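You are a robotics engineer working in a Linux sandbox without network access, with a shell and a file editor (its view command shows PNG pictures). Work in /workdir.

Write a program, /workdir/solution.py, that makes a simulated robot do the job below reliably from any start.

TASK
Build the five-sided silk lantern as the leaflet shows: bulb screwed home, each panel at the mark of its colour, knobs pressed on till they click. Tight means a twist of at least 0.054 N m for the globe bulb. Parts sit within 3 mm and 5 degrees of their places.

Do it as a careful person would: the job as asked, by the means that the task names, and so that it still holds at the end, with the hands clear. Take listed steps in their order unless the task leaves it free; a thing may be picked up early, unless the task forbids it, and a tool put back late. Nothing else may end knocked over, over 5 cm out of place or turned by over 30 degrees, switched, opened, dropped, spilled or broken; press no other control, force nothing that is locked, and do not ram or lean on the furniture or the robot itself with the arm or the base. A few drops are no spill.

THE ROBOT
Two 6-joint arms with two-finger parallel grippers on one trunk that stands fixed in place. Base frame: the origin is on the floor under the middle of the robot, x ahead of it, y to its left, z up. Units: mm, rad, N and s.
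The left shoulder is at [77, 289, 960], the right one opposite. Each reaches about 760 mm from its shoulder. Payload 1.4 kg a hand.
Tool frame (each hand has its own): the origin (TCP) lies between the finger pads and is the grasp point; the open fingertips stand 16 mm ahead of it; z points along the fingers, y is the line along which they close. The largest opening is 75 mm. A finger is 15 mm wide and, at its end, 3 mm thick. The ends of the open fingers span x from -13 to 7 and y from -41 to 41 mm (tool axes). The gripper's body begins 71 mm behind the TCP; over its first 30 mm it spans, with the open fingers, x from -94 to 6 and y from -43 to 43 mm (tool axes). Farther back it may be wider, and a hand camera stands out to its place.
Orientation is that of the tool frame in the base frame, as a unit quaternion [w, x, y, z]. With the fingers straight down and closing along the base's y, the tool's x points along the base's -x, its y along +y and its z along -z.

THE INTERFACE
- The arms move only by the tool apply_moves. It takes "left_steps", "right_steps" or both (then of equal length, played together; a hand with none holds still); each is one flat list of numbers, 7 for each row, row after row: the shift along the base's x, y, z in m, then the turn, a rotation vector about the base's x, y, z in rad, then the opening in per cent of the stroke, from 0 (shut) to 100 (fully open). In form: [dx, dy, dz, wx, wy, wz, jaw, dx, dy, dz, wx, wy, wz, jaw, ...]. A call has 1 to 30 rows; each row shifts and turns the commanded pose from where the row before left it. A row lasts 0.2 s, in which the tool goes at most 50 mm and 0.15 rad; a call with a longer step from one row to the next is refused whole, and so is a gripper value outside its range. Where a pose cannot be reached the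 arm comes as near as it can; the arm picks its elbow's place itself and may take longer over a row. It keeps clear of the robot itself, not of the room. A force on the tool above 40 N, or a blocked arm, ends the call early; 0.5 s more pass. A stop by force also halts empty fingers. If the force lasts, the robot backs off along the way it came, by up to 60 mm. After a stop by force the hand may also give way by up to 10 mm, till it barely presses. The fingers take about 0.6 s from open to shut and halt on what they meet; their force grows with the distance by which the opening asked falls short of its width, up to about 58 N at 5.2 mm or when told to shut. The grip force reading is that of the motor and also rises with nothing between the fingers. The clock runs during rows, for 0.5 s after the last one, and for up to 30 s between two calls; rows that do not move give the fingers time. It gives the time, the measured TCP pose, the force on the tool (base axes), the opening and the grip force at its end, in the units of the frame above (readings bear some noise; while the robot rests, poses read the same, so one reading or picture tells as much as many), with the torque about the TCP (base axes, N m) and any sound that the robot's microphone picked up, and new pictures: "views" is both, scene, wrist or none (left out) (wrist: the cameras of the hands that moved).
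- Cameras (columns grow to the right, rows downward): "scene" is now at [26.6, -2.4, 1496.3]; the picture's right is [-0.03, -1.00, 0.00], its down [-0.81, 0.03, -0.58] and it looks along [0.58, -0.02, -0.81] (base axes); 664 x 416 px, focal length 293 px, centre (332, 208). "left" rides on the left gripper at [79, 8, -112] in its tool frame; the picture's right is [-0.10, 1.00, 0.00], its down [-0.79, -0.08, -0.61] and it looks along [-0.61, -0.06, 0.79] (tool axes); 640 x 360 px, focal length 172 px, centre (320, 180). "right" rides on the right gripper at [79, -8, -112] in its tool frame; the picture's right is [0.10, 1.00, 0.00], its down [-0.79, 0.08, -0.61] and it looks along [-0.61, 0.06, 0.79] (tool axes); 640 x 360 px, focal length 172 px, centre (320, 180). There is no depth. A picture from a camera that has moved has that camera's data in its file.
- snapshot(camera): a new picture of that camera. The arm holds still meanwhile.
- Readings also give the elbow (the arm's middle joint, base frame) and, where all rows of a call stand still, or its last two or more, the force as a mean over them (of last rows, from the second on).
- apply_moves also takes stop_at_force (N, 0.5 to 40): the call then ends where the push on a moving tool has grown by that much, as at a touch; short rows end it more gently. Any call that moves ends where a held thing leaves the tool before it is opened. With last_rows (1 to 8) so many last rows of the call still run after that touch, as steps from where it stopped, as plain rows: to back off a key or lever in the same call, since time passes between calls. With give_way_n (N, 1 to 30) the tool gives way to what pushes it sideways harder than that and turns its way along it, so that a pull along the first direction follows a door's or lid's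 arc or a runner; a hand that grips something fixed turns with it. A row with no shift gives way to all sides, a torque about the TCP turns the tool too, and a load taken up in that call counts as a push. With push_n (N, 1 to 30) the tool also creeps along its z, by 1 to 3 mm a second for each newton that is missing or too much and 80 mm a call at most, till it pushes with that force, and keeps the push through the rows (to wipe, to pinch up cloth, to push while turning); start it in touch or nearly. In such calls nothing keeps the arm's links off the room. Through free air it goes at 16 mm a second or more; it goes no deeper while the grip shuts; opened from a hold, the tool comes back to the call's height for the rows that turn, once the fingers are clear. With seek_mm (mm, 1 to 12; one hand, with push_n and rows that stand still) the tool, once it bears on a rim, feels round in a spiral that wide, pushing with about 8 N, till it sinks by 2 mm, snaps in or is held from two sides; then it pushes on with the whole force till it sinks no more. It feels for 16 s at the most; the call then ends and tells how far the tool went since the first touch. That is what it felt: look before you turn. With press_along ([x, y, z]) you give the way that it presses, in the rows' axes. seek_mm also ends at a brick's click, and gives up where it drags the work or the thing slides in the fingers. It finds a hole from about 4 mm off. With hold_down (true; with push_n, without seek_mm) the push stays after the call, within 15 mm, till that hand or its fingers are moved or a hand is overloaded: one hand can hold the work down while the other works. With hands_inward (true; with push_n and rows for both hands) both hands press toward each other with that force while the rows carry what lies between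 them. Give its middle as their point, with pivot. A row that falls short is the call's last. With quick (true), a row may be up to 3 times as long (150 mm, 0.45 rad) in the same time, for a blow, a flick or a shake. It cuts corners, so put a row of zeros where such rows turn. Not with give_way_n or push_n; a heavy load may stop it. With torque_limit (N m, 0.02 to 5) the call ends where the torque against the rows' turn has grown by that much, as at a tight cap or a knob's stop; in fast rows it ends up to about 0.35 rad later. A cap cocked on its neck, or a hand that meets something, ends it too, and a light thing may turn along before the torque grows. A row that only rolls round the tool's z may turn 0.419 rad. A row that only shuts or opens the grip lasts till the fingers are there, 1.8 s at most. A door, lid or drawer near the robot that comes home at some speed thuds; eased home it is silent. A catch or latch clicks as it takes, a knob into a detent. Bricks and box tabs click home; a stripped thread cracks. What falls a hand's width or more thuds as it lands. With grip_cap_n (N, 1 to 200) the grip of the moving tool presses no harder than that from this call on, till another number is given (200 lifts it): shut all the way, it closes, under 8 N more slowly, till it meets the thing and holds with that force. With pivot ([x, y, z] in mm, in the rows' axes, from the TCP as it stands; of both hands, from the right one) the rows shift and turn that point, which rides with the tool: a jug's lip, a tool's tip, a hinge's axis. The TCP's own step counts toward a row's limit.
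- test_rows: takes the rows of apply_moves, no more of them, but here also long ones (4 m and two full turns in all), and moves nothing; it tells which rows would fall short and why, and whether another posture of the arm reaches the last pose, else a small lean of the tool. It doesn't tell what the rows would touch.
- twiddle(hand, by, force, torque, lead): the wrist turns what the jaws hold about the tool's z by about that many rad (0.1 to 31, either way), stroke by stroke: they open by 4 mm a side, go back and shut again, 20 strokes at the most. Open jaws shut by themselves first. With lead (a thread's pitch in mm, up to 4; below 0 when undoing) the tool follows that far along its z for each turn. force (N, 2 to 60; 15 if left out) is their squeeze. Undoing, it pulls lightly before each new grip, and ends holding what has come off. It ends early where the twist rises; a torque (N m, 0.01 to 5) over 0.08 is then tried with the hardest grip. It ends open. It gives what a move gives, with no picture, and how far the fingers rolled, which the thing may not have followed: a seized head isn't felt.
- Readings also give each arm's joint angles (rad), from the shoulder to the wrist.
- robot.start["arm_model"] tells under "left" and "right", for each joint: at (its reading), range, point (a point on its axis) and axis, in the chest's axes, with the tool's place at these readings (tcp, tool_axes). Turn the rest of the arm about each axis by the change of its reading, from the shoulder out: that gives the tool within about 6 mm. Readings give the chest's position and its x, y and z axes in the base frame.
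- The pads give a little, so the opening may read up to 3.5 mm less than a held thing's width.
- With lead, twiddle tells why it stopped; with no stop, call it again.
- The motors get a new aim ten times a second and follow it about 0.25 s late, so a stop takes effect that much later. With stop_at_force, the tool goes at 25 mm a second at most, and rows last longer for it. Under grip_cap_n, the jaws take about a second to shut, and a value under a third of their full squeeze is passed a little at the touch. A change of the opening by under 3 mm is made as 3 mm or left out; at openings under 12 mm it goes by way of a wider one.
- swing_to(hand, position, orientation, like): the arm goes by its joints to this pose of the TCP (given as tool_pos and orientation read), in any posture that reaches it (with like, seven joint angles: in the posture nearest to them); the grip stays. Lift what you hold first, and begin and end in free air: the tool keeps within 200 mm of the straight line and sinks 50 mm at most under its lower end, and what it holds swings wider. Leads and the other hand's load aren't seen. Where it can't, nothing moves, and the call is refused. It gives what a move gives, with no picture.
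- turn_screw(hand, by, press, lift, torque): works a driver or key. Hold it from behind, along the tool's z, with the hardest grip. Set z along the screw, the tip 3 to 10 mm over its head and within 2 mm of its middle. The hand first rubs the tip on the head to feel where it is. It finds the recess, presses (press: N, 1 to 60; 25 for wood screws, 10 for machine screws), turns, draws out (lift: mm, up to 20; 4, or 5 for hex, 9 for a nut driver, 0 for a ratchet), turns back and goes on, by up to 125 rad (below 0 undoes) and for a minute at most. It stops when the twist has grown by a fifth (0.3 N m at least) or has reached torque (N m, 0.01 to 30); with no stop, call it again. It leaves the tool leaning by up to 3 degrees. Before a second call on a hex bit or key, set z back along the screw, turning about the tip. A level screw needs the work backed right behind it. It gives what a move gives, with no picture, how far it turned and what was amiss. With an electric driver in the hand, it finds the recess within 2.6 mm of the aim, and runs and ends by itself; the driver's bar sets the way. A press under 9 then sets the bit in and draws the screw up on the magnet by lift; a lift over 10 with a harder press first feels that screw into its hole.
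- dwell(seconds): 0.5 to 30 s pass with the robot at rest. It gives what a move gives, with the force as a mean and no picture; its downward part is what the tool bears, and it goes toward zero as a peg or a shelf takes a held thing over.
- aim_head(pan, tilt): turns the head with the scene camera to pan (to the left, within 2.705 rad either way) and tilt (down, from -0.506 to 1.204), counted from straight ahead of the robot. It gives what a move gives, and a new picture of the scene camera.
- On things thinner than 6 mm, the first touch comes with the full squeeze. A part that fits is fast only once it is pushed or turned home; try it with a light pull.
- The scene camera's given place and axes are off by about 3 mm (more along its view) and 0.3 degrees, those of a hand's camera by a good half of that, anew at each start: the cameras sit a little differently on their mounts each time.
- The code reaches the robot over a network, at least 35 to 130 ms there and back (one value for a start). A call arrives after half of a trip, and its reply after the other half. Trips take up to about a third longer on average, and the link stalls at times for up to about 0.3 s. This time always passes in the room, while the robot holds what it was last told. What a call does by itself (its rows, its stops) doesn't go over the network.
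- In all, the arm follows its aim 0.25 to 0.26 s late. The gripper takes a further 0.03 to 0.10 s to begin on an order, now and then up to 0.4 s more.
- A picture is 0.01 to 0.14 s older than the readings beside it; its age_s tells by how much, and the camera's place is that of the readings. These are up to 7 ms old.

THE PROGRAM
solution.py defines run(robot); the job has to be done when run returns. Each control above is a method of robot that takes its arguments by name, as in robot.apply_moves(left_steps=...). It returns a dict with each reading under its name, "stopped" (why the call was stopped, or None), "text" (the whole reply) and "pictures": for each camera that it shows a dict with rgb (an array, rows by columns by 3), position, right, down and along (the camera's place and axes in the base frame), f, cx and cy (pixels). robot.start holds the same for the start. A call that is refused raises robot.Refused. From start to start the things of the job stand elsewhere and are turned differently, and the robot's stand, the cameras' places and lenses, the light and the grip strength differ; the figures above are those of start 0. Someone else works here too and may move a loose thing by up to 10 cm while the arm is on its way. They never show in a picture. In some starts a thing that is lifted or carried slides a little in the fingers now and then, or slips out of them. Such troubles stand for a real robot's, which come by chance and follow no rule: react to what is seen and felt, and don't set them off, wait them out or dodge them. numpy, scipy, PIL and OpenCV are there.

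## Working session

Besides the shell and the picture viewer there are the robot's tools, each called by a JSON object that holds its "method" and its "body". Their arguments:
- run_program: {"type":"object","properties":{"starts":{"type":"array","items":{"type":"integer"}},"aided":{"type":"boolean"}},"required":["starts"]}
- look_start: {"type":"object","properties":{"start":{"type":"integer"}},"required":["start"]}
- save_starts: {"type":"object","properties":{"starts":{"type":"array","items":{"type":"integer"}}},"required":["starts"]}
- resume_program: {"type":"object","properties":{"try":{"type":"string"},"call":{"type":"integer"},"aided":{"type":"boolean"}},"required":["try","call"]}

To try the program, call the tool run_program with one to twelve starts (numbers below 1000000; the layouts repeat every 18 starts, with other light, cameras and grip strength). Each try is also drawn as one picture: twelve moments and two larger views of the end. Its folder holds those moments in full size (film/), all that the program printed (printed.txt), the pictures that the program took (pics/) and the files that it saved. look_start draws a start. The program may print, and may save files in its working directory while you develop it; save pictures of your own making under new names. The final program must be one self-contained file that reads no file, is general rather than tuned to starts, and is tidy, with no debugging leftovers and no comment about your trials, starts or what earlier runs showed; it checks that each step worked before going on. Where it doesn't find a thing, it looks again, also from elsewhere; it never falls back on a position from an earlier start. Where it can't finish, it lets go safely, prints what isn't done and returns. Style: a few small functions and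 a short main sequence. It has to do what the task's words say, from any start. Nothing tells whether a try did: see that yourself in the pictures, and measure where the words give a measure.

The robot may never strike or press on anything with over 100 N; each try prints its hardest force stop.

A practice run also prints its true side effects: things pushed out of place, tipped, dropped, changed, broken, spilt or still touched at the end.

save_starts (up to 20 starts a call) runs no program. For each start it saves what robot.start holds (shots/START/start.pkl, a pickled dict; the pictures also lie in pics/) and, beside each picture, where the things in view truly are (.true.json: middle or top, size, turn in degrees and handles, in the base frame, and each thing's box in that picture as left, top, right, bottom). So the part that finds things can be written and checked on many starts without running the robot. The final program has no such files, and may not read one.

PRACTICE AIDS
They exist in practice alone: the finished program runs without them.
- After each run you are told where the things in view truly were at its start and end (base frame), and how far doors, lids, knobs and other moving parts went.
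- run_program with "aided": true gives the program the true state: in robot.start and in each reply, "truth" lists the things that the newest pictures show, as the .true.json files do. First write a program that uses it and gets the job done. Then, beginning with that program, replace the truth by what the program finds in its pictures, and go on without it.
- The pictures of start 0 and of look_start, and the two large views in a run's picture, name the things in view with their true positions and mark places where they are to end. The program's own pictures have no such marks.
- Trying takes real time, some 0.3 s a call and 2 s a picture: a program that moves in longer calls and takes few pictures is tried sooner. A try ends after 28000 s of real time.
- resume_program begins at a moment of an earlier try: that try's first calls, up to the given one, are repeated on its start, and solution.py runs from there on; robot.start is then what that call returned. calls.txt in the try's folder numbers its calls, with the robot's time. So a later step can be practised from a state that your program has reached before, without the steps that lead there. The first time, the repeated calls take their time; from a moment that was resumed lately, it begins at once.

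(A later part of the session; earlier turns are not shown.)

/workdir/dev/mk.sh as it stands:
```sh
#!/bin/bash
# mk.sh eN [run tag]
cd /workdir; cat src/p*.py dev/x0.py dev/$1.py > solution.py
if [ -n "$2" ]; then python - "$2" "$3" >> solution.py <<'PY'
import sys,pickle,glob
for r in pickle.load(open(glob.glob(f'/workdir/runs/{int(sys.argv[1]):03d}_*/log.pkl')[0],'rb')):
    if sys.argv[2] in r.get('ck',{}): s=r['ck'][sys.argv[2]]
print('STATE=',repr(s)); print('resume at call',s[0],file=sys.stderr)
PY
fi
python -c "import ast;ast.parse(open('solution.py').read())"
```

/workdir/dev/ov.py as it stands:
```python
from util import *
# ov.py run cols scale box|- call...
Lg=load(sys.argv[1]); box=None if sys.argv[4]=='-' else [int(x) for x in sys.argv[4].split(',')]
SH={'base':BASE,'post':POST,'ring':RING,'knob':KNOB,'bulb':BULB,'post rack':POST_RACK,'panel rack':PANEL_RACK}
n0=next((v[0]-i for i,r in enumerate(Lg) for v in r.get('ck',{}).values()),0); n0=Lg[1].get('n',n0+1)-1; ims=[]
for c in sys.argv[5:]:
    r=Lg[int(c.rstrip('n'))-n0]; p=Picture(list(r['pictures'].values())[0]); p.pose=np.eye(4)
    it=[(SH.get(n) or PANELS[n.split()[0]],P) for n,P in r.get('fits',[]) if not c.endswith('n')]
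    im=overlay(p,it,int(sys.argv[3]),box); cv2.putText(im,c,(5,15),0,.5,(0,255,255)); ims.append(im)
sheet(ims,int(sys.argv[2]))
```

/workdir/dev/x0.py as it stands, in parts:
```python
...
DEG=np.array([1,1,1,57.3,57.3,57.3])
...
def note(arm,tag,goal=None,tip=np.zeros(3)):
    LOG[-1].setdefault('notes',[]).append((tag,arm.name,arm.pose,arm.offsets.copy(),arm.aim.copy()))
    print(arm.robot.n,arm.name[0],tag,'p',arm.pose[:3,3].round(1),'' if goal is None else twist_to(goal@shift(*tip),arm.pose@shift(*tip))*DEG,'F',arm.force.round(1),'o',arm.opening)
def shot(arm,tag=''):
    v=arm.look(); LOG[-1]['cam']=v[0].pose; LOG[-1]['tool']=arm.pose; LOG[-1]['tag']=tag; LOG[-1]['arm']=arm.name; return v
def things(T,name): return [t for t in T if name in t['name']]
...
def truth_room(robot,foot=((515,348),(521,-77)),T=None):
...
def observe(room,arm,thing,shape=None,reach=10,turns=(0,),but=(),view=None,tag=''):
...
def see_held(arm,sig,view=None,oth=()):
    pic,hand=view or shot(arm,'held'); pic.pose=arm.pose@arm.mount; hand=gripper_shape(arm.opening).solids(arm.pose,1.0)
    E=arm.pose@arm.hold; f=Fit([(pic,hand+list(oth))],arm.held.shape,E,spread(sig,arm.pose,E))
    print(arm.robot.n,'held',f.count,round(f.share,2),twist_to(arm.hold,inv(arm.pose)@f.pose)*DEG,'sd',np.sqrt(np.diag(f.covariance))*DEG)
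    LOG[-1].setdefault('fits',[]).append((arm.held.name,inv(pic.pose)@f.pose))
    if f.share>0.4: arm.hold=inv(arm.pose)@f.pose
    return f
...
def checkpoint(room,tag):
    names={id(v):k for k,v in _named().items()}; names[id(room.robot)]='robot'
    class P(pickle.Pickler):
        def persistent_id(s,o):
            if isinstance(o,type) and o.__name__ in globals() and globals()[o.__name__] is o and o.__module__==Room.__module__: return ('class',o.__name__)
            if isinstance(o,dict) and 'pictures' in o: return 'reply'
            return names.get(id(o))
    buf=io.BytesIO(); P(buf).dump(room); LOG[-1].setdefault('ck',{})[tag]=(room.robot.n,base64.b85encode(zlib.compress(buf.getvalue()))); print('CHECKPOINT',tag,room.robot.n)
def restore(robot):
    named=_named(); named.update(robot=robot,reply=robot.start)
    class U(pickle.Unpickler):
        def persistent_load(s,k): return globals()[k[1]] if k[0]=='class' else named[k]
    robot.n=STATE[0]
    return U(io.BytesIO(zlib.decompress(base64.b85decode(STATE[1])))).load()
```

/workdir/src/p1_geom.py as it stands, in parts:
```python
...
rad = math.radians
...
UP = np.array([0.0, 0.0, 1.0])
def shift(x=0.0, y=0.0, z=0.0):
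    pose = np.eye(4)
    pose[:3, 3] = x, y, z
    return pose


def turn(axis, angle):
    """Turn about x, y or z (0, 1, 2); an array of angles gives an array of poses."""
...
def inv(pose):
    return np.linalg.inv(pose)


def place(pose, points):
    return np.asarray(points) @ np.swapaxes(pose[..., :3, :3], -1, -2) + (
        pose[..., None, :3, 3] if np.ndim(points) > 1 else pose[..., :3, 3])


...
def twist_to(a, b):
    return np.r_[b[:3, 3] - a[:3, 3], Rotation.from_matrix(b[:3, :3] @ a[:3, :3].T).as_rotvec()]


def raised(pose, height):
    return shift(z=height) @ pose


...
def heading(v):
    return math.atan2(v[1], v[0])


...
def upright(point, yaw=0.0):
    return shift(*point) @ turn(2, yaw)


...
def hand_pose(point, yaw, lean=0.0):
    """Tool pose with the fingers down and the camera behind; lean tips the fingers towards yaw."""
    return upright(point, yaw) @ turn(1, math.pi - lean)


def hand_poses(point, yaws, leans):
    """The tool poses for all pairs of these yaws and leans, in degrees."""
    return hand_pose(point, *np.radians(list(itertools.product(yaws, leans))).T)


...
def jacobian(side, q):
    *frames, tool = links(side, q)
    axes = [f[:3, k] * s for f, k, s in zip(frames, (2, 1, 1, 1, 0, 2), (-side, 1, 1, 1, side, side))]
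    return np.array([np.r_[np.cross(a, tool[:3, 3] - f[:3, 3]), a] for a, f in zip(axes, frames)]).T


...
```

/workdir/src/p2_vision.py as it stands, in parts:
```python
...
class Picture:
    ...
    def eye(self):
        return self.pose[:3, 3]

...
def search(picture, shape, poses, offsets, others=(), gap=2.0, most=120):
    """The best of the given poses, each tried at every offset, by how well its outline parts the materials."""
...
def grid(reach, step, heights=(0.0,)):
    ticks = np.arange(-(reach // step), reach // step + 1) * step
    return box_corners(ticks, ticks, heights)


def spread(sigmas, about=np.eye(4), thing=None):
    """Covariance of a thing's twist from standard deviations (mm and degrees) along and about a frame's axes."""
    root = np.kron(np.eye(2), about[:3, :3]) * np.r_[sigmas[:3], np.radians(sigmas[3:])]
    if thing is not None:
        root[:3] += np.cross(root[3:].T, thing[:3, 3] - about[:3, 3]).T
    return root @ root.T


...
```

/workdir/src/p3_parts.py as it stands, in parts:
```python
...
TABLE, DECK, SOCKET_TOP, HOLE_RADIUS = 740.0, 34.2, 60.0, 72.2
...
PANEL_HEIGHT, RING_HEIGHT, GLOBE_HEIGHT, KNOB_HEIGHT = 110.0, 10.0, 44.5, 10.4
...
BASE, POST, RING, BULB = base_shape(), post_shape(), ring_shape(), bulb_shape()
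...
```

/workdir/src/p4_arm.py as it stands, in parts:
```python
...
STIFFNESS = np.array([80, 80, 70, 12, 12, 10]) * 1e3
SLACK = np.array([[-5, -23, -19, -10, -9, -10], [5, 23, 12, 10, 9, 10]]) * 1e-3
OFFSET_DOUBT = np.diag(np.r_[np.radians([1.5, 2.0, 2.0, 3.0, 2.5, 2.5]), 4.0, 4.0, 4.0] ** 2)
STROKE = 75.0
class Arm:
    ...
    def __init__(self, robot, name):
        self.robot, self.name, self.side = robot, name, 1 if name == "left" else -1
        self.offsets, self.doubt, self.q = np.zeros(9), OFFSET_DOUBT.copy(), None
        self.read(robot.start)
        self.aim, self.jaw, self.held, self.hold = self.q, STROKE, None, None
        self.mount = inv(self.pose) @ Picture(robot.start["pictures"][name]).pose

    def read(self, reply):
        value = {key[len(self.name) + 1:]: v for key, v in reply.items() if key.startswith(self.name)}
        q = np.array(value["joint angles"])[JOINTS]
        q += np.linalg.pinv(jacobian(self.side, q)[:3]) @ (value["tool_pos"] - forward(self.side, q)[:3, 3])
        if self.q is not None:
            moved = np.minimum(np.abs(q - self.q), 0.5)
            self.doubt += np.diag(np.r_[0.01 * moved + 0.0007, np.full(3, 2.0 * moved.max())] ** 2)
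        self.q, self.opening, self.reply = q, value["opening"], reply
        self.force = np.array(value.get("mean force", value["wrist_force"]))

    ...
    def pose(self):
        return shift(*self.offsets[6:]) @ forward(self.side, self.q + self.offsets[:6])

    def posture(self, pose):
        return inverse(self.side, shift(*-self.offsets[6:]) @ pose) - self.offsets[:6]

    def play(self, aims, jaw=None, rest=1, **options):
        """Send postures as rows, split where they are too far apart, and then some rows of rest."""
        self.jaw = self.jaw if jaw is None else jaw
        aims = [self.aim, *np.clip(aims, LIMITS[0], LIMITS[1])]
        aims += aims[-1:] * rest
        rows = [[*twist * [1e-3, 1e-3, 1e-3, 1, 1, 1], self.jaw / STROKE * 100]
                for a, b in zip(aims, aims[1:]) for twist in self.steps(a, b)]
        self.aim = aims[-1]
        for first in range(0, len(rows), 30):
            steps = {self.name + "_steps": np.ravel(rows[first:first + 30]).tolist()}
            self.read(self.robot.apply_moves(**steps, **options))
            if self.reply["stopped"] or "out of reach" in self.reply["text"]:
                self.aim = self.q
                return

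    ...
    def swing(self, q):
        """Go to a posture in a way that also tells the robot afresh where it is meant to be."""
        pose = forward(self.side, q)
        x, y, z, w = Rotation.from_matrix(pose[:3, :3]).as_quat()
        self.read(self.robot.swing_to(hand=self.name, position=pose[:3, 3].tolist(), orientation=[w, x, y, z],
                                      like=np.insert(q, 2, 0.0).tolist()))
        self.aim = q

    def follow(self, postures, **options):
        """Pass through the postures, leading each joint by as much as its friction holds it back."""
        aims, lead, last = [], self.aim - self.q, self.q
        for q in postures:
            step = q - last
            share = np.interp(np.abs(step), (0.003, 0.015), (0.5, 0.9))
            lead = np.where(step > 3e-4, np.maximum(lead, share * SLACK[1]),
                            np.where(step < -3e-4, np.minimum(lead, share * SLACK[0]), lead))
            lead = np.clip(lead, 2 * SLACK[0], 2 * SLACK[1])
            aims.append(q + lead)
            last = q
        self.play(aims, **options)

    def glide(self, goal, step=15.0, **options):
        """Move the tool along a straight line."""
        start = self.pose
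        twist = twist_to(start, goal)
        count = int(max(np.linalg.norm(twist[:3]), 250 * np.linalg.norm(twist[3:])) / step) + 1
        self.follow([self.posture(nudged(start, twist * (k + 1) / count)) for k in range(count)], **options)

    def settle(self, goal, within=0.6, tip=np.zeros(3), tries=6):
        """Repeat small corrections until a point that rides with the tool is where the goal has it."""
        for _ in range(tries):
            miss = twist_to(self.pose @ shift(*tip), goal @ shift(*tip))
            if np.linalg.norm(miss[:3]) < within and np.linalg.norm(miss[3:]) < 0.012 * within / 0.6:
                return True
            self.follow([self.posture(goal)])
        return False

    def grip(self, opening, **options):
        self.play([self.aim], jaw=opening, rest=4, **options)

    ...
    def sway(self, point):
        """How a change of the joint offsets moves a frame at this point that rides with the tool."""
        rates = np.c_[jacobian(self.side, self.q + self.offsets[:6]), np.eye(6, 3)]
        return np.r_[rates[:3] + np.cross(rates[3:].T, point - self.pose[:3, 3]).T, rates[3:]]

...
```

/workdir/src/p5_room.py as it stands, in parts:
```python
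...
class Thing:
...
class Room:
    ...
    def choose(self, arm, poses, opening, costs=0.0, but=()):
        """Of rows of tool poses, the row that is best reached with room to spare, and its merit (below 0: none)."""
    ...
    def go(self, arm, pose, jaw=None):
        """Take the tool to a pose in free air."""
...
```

```bash
cd /workdir; grep -E 'try|down' runs/014_start1/printed.txt; cd dev; python ov.py 14 3 5 270,0,380,120 206n 216n 236n 206 216 236
```

```text
149 try 0 0 [ -0.51   0.86 114.78   0.14  -0.12  -0.12] F [-0.79  1.83 -2.  ]
150    down [ -0.8    1.89 109.62   0.3   -0.05  -0.05] F [-0.23 -1.63  0.1 ]
151    down [ -0.7    0.96 102.54   0.24  -0.07  -0.08] F [ 0.94 -1.31  0.6 ]
159 try 0 0 [  0.74  -0.56 116.13  -0.21  -0.25  -0.19] F [ 0.87 -1.51  5.7 ]
160    down [  0.75  -0.4  116.27  -0.41  -0.34  -0.18] F [ 0.79 -0.72  5.2 ]
161    down [  3.36  -6.83 116.76  -2.22  -1.13  -0.19] F [-0.28 -0.92 10.2 ]
169 try 1 0 [ -2.55   0.57 112.47   0.79   0.27   0.  ] F [ 0.78 -1.73  0.19]
170    down [ -2.66   0.9  105.74   0.93   0.33   0.01] F [ 0.43 -2.17  2.39]
171    down [-3.29  1.85 98.27  1.17  0.43 -0.02] F [ 0.53 -2.16 -0.01]
179 try -1 0 [  0.32   0.25 114.91  -0.26  -0.18  -0.06] F [-0.04  0.4   0.9 ]
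180    down [ -0.45   0.96 111.45  -0.16  -0.1    0.14] F [ 1.55 -2.35  1.2 ]
181    down [ -0.16   0.42 100.65  -0.13  -0.07   0.07] F [ 0.71 -2.04  0.4 ]
186 try 2 0 [  0.76  -0.55 114.83  -0.02   0.17  -0.01] F [ 0.27 -1.68 -0.2 ]
187    down [  0.5   -0.25 107.57   0.17   0.26  -0.02] F [ 0.24 -2.29  1.  ]
188    down [ -0.3   -0.33 102.55   0.17   0.38   0.01] F [ 0.49 -1.86  1.2 ]
196 try -2 0 [  0.27   1.3  115.84  -0.52  -0.09   0.07] F [0.78 0.28 0.3 ]
197    down [ -0.33   1.59 110.59  -0.42  -0.04   0.11] F [-0.44 -1.65  0.01]
198    down [  0.38   1.53 103.09  -0.41  -0.05   0.1 ] F [ 0.4  -1.97  0.91]
206 try 0 1 [  1.42   1.5  116.41  -0.45  -0.04   0.04] F [-0.33  0.37  1.1 ]
207    down [  1.12   1.16 116.34  -0.57  -0.1   -0.03] F [ 1.22 -1.97  4.21]
208    down [  2.84  -0.96 116.49  -1.83  -0.76   0.05] F [ 0.47 -1.32  7.81]
216 try 0 -1 [ -0.69  -1.05 116.11   0.53  -0.13   0.39] F [ 0.5   0.95 -1.5 ]
217    down [ -1.59  -0.22 108.12   0.85   0.02   0.34] F [ 0.92 -2.02  0.9 ]
218    down [ -0.35   0.57 101.8    0.91   0.03   0.52] F [ 0.59 -2.86 -0.9 ]
226 try 0 2 [ -1.57   2.47 116.13   0.08   0.08  -0.62] F [-0.41  1.07  0.3 ]
227    down [ -0.48   0.31 116.41  -0.57  -0.22  -0.6 ] F [ 0.24 -1.27  3.9 ]
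228    down [  1.91  -5.25 116.2   -2.09  -0.9   -0.65] F [-0.64 -0.35  9.6 ]
236 try 0 -2 [  1.52  -1.43 115.11  -0.25   0.22   0.08] F [-0.13  0.29 -0.6 ]
237    down [  2.95  -3.42 114.24  -0.65   0.04   0.15] F [-0.1  -2.81  4.21]
238    down [  3.69  -7.67 113.61  -2.26  -0.63   0.03] F [ 0.34 -1.15  5.4 ]
```

View /workdir/tmp/a.png

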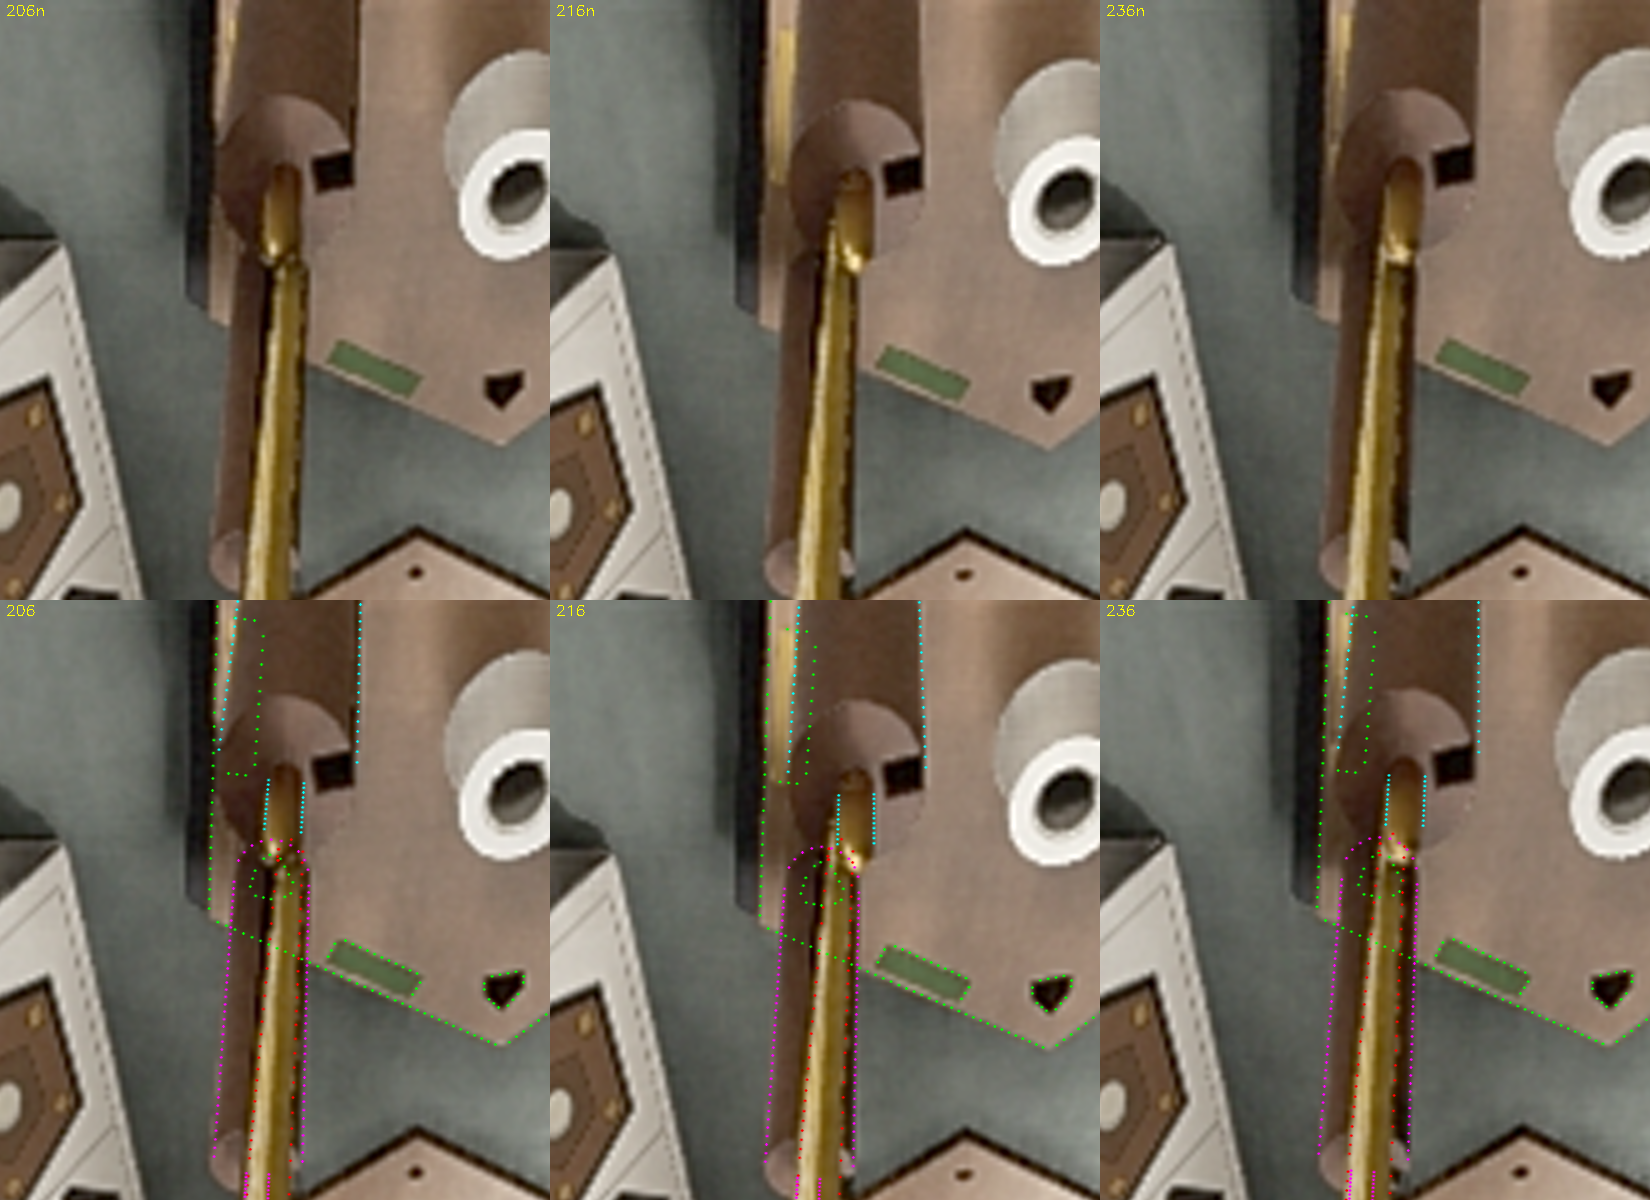

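```bash
cd /workdir
python - <<'EOF'
s=open('src/p4_arm.py').read()
s=s.replace("SLACK = np.array([[-5, -23, -19, -10, -9, -10], [5, 23, 12, 10, 9, 10]]) * 1e-3","SLACK = np.array([[-7, -23, -19, -10, -9, -10], [7, 23, 12, 10, 9, 10]]) * 1e-3\nBACKLASH = 2.2e-3")
s=s.replace("""        if self.q is not None:
""","""        if self.q is not None:
            q[0] = np.clip(self.q[0], q[0] - BACKLASH, q[0] + BACKLASH)
""")
s=s.replace("        self.aim, self.jaw, self.held, self.hold = self.q, STROKE, None, None\n","        self.aim, self.push, self.jaw, self.held, self.hold = self.q, 0.0, STROKE, None, None\n")
old=s[s.index("    def follow(self"):s.index("    def glide(self")]
new='''    def follow(self, postures, push=0.0, **options):
        """Pass through the postures, leading each joint by its friction, and bearing down with a push (N)."""
        give = -jacobian(self.side, self.q)[2] / STIFFNESS
        aims, lead, last = [], np.clip(self.aim - self.q - self.push * give, *(1.3 * SLACK)), self.q
        for q, force in zip(postures, np.linspace(self.push, push, 4)[1:].tolist() + [push] * len(postures)):
            step = q - last
            least = SLACK * np.interp(np.abs(step), (0.003, 0.015), (0.55, 0.9))
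            lead = np.where(step > 3e-4, np.maximum(lead, least[1]), np.where(step < -3e-4, np.minimum(lead, least[0]), lead))
            aims.append(q + lead + force * give)
            last = q
        aims[-1], self.push = last + lead + push * give, push
        self.play(aims, **options)

'''
s=s.replace(old,new)
old=s[s.index("    def settle(self"):s.index("    def grip(self")]
new='''    def aside(self, twists, point):
        """Postures that shift a point sideways and turn it about the vertical, with the light joints alone."""
        joints = [0, 3, 4, 5]
        weights = np.array([1, 1, 0.1, 15, 15, 60])
        postures = np.tile(self.q, (len(twists), 1))
        postures[:, joints] += np.linalg.lstsq((self.sway(point)[:, joints].T * weights).T, (twists * weights).T, None)[0].T
        return postures

    def settle(self, goal, within=0.7, tip=np.zeros(3), tries=4):
        """Repeat small sideways corrections until a point that rides with the tool is over its goal."""
        for _ in range(tries):
            miss = twist_to(self.pose @ shift(*tip), goal @ shift(*tip)) * [1, 1, 0, 1, 1, 1]
            if np.linalg.norm(miss[:2]) < within and abs(miss[5]) < 0.015 * within:
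                return
            self.follow(self.aside(miss[None], place(self.pose, tip)))

    def stir(self, goal, tip, radius, yaw, push):
        """Bear down lightly and move the tip round its goal in widening loops, so that it finds its hole."""
        phase = np.linspace(0, 1, 28)
        size = np.sin(math.pi * phase ** 1.5) ** 0.7
        loops = np.c_[radius * np.sin(22 * phase), radius * np.sin(17 * phase + 1), np.zeros((28, 3)), yaw * np.sin(13 * phase)]
        miss = twist_to(self.pose @ shift(*tip), goal @ shift(*tip)) * [1, 1, 0, 0, 0, 1]
        self.follow(self.aside(miss + size[:, None] * loops, place(self.pose, tip)), push)

    def bear(self, push):
        self.follow([self.q] * 4, push, rest=2)

'''
s=s.replace(old,new)
s=s.replace("                self.aim = self.q\n","                self.aim, self.push = self.q, 0.0\n").replace("        self.aim = q\n\n","        self.aim, self.push = q, 0.0\n\n")
s=s.replace("np.sin(math.pi * phase ** 1.5) ** 0.7","np.abs(np.sin(math.pi * phase ** 1.5)) ** 0.7")
open('src/p4_arm.py','w').write(s)
EOF
cat >> dev/x0.py <<'EOF'
def relp(arm,seat,tag):
    t=twist_to(np.eye(4),inv(seat)@arm.pose@arm.hold)*DEG; print(arm.robot.n,tag,t,'F',seat[:3,:3].T@arm.force,'o',arm.opening); return t[2]
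def insert(arm,seat,entry,done,yaw=1.0,lead=0.):
    goal=lambda h: raised(seat,h)@inv(arm.hold); tip=(arm.hold@shift(z=-lead))[:3,3]
    arm.glide(goal(entry+5),4); arm.settle(goal(entry+5),0.7,tip); h=relp(arm,seat,'  over'); stuck=0
    while h>done and stuck<3:
        aim=max(h-(6 if h>entry-5 else 30),-1); arm.glide(goal(aim),3 if h>entry-5 else 6); h=relp(arm,seat,'  down')
        if h>max(aim+3,done):
            before=h; arm.stir(goal(h),tip,2+1.2*stuck,rad(yaw)*(1+stuck),3); h=relp(arm,seat,'  stirred'); stuck+=h>before-2
    return h<=done
EOF
cat > dev/e11.py <<'EOF'
@guard
def run(robot):
    room=truth_room(robot); L,R=room.arms; base=room.base
    R.swing(R.posture(hand_pose((260,-440,990),0))); L.swing(L.posture(hand_pose((330,100,950),rad(-40),rad(20))))
    room.go(L,hand_pose((380,-60,880),rad(-50),rad(25))); observe(room,L,base,reach=30,turns=(-6,-3,0,3,6))
    t=things(robot.start['truth'],'bulb')[0]
    room.go(L,hand_pose((400,230,850),rad(0),rad(10))); v=shot(L); observe(room,L,room.ring,view=v,reach=16,turns=(-3,0,3))
    lying=lambda a: upright(t['centre'],a)@turn(1,rad(70.5))@shift(z=-32.5)
    sc,P=search(v[0],BULB,[lying(rad(a)) for a in range(0,360,10)],grid(10,2),v[1]); print(sc,P)
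    bulb=Thing('bulb',BULB,P); room.things.append(bulb)
    dbt=lambda: spread([4,4,.5,.1,1,6],upright(place(bulb.pose,GLOBE_HEIGHT*UP),heading(bulb.pose[:3,2])),bulb.pose)
    bulb.doubt=dbt(); observe(room,L,bulb,view=v,reach=3)
    leans=range(-70,71,10); G=hand_poses((0,0,GLOBE_HEIGHT),(0,180),leans); seat0=base.pose@shift(z=SOCKET_TOP-12); rows=[];c=[]
    for g in G:
        for a in range(0,360,15):
            s=seat0@turn(2,rad(a)); rows.append(np.array([bulb.pose,raised(bulb.pose,60),raised(s,50),s])@g); c.append((g,a))
    rows=np.array(rows); i,m=room.choose(L,rows,56,(2-rows[:,0,2,2]**2-rows[:,3,2,2]**2),but=[bulb]); g,a=c[i]; print('bulb grasp',i//24//15*180,leans[i//24%15],a,m)
    room.go(L,raised(bulb.pose@g,60),jaw=56); bulb.doubt=dbt(); observe(room,L,bulb,reach=6)
    L.glide(raised(bulb.pose@g,28),8); bulb.doubt=dbt(); observe(room,L,bulb,reach=3); L.settle(raised(bulb.pose@g,28),1); L.glide(bulb.pose@g,5); note(L,'at',bulb.pose@g)
    L.hold=inv(L.pose)@bulb.pose; L.hold[1,3]-=place(L.hold,GLOBE_HEIGHT*UP)[1]; L.held=bulb; L.grip(0,grip_cap_n=25); note(L,'gripped')
    L.glide(raised(L.pose,60),10); see_held(L,(1.5,1.5,1.5,3,3,3))
    seat=seat0@turn(2,rad(a)); room.go(L,raised(seat,45)@inv(L.hold)); v=shot(L); observe(room,L,base,view=v); see_held(L,(1,1,1,2,2,2),v)
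    seat=base.pose@shift(z=SOCKET_TOP-12)@turn(2,rad(a)); L.glide(raised(seat,22)@inv(L.hold),6); v=shot(L); observe(room,L,base,view=v,reach=3); see_held(L,(1,1,1,2,2,2),v)
    room.seat=seat=base.pose@shift(z=SOCKET_TOP-12)@turn(2,rad(a)); room.bulb=bulb; L.grip(0); checkpoint(room,'hover')
    insert(L,seat,12,-2,0); shot(L,'in'); L.bear(2); relp(L,seat,'bear'); L.bear(0); P=L.pose; L.grip(56); L.held=None; shot(L,'free'); L.glide(raised(P,50),8); shot(L,'free'); L.grip(56); checkpoint(room,'stands')
EOF
dev/mk.sh e11
```

```text
(no output)
```

{"method": "run_program", "body": {"starts": [1], "aided": true}}

```text
start 1: the program ran to its end; ended at 74 s after 42 calls; force stops 0; side effects: none; picture: runs/015_start1/film.png
truly, at the start (base frame, mm): lantern base middle [378.0, -112.0, 770.0], turned 84.0 degrees; grooved post middle [456.0, -280.0, 816.0], turned 172.0 degrees; blue silk panel middle [306.0, -347.0, 801.0], turned 12.0 degrees; grooved post middle [449.0, -324.0, 816.0], turned 172.0 degrees; red silk panel middle [322.0, -422.0, 801.0], turned 12.0 degrees; grooved post middle [442.0, -369.0, 816.0], turned 172.0 degrees; yellow silk panel middle [299.0, -316.0, 801.0], turned 12.0 degrees; grooved post middle [436.0, -413.0, 816.0], turned 172.0 degrees; green silk panel middle [314.0, -387.0, 801.0], turned 12.0 degrees; grooved post middle [429.0, -458.0, 816.0], turned 172.0 degrees; purple silk panel middle [329.0, -453.0, 801.0], turned 12.0 degrees; five-sided crown ring middle [386.0, 137.0, 745.0], turned -102.0 degrees; globe bulb middle [391.0, 316.0, 756.0], turned 115.0 degrees; brass ball knob middle [189.0, -122.0, 750.0], turned -76.0 degrees; brass ball knob middle [241.0, 152.0, 750.0], turned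 -52.0 degrees; brass ball knob middle [236.0, 61.0, 750.0], turned -118.0 degrees
truly, at the end (base frame, mm): lantern base middle [378.0, -112.0, 770.0], turned 84.0 degrees; grooved post middle [456.0, -280.0, 816.0], turned 172.0 degrees; blue silk panel middle [306.0, -347.0, 801.0], turned 12.0 degrees; grooved post middle [449.0, -324.0, 816.0], turned 172.0 degrees; red silk panel middle [322.0, -422.0, 801.0], turned 12.0 degrees; grooved post middle [442.0, -369.0, 816.0], turned 172.0 degrees; yellow silk panel middle [299.0, -316.0, 801.0], turned 12.0 degrees; grooved post middle [436.0, -413.0, 816.0], turned 172.0 degrees; green silk panel middle [314.0, -387.0, 801.0], turned 12.0 degrees; grooved post middle [429.0, -458.0, 816.0], turned 172.0 degrees; purple silk panel middle [329.0, -453.0, 801.0], turned 12.0 degrees; five-sided crown ring middle [386.0, 137.0, 745.0], turned -102.0 degrees; globe bulb middle [420.0, -127.0, 798.0], turned 7.0 degrees; brass ball knob middle [189.0, -122.0, 750.0], turned -76.0 degrees; brass ball knob middle [241.0, 152.0, 750.0], turned -52.0 degrees; brass ball knob middle [236.0, 61.0, 750.0], turned -118.0 degrees
4 see base 0.24 185 0.56 [  4.06 -19.     3.76  -0.61  -1.14  -1.42]
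6 see ring 0.55 194 0.67 [-6.82 12.32 -4.32  1.61 -0.56 -0.17]
0.4702114 [[  0.33   0.     0.94 354.36]
 [  0.     1.     0.   326.  ]
 [ -0.94   0.     0.33 745.15]
 [  0.     0.     0.     1.  ]]
6 see bulb 0.53 24 0.44 [ 0.21 -2.05  0.2   0.03 -0.05 -0.62]
bulb grasp 0 70 165 0.39627166515593276
8 see bulb 0.65 29 0.56 [-7.64 -2.06  0.45 -0.04  0.06 -5.06]
10 see bulb 0.54 36 0.67 [  1.53  12.03   0.49   0.03   0.02 -16.97]
13 l at p [389.8 322.7 761. ] [ 0.2   0.12  0.89  0.03 -0.24 -0.22] F [ 0.  -1.2  0.6] o 56.0
14 l gripped p [388.5 322.8 758.8]  F [-0.4 -0.2  0.7] o 38.4
16 held 17 0.49 [-2.47  2.99 -0.18 -1.28 -0.6   3.35] sd [1.01 0.55 2.08 2.8  2.67 1.42]
18 see base 0.07 48 0.26 [ 8.22  0.25  1.16  0.23 -0.67  0.6 ]
18 held 0 0.0 [-0.  0. -0. -0. -0. -0.] sd [1.79 1.79 1.   2.   2.   2.  ]
20 see base 0.02 39 0.18 [ 2.39 -3.2   0.38 -0.13  0.07  0.19]
20 held 1 0.03 [ 0.31 -1.16 -0.03  0.31  0.1  -0.73] sd [1.65 1.2  0.96 1.79 1.94 2.  ]
CHECKPOINT hover 21
26   over [ 1.6  -1.41 22.48  0.26 -0.91  0.04] F [-1.88  0.99  2.9 ] o 38.2
27   down [ 1.72 -1.7  22.18  0.01 -0.86 -0.04] F [-2.91  1.45  3.1 ] o 38.2
28   stirred [-0.43 -1.37 18.58  0.4  -0.76  0.16] F [-1.27 -0.59  7.  ] o 38.2
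29   down [ 0.71 -1.89 16.89  0.25 -0.75  0.05] F [-3.49  1.55  2.5 ] o 38.2
30   stirred [ 0.07 -1.95 15.79  0.75 -0.67  0.01] F [-1.03  1.    4.3 ] o 38.2
31   down [ 1.07 -1.73 16.29  0.3  -0.84  0.13] F [-3.68  2.34  3.9 ] o 38.2
32   stirred [ 1.32 -1.48 15.1   0.46 -1.08  0.23] F [0.59 0.12 5.4 ] o 38.2
33   down [ 2.25 -1.9  16.    0.07 -1.23  0.14] F [-2.61  0.93  3.7 ] o 38.2
34   stirred [ 1.97 -0.92 14.84  0.73 -1.63  0.35] F [0.87 1.08 5.8 ] o 38.2
36 bear [ 2.45 -0.94 15.44  0.62 -1.81  0.45] F [-0.59  0.41  4.81] o 38.2
CHECKPOINT stands 42
```

```bash
cd /workdir; ls; ls dev src runs; wc -l src/*.py dev/x0.py
```

```text
dev
pics
runs
shots
solution.py
src
start0
tmp
dev:
a1.py
a10.py
a11.py
a12.py
a13.py
a14.py
a15.py
a16.py
a17.py
a18.py
a19.py
a2.py
a20.py
a21.py
a22.py
a23.py
a24.py
a25.py
a3.py
a4.py
a5.py
a6.py
a7.py
a8.py
a9.py
e1.py
e10.py
e11.py
e2.py
e3.py
e4.py
e5.py
e6.py
e7.py
e8.py
e9.py
k2.py
kin.py
lib0.py
mk.sh
mont.py
ov.py
pics.py
t1.txt
util.py
vis0.py
x0.py

runs:
002_start1
003_start1
004_start1
005_start1
006_start1
007_start1
008_start1
009_start1
010_start1
011_start1
012_start1
013_start1
014_start1
015_start1

src:
p1_geom.py
p2_vision.py
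p3_parts.py
p4_arm.py
p5_room.py
  158 src/p1_geom.py
  276 src/p2_vision.py
   65 src/p3_parts.py
  140 src/p4_arm.py
  110 src/p5_room.py
  116 dev/x0.py
  865 total
```

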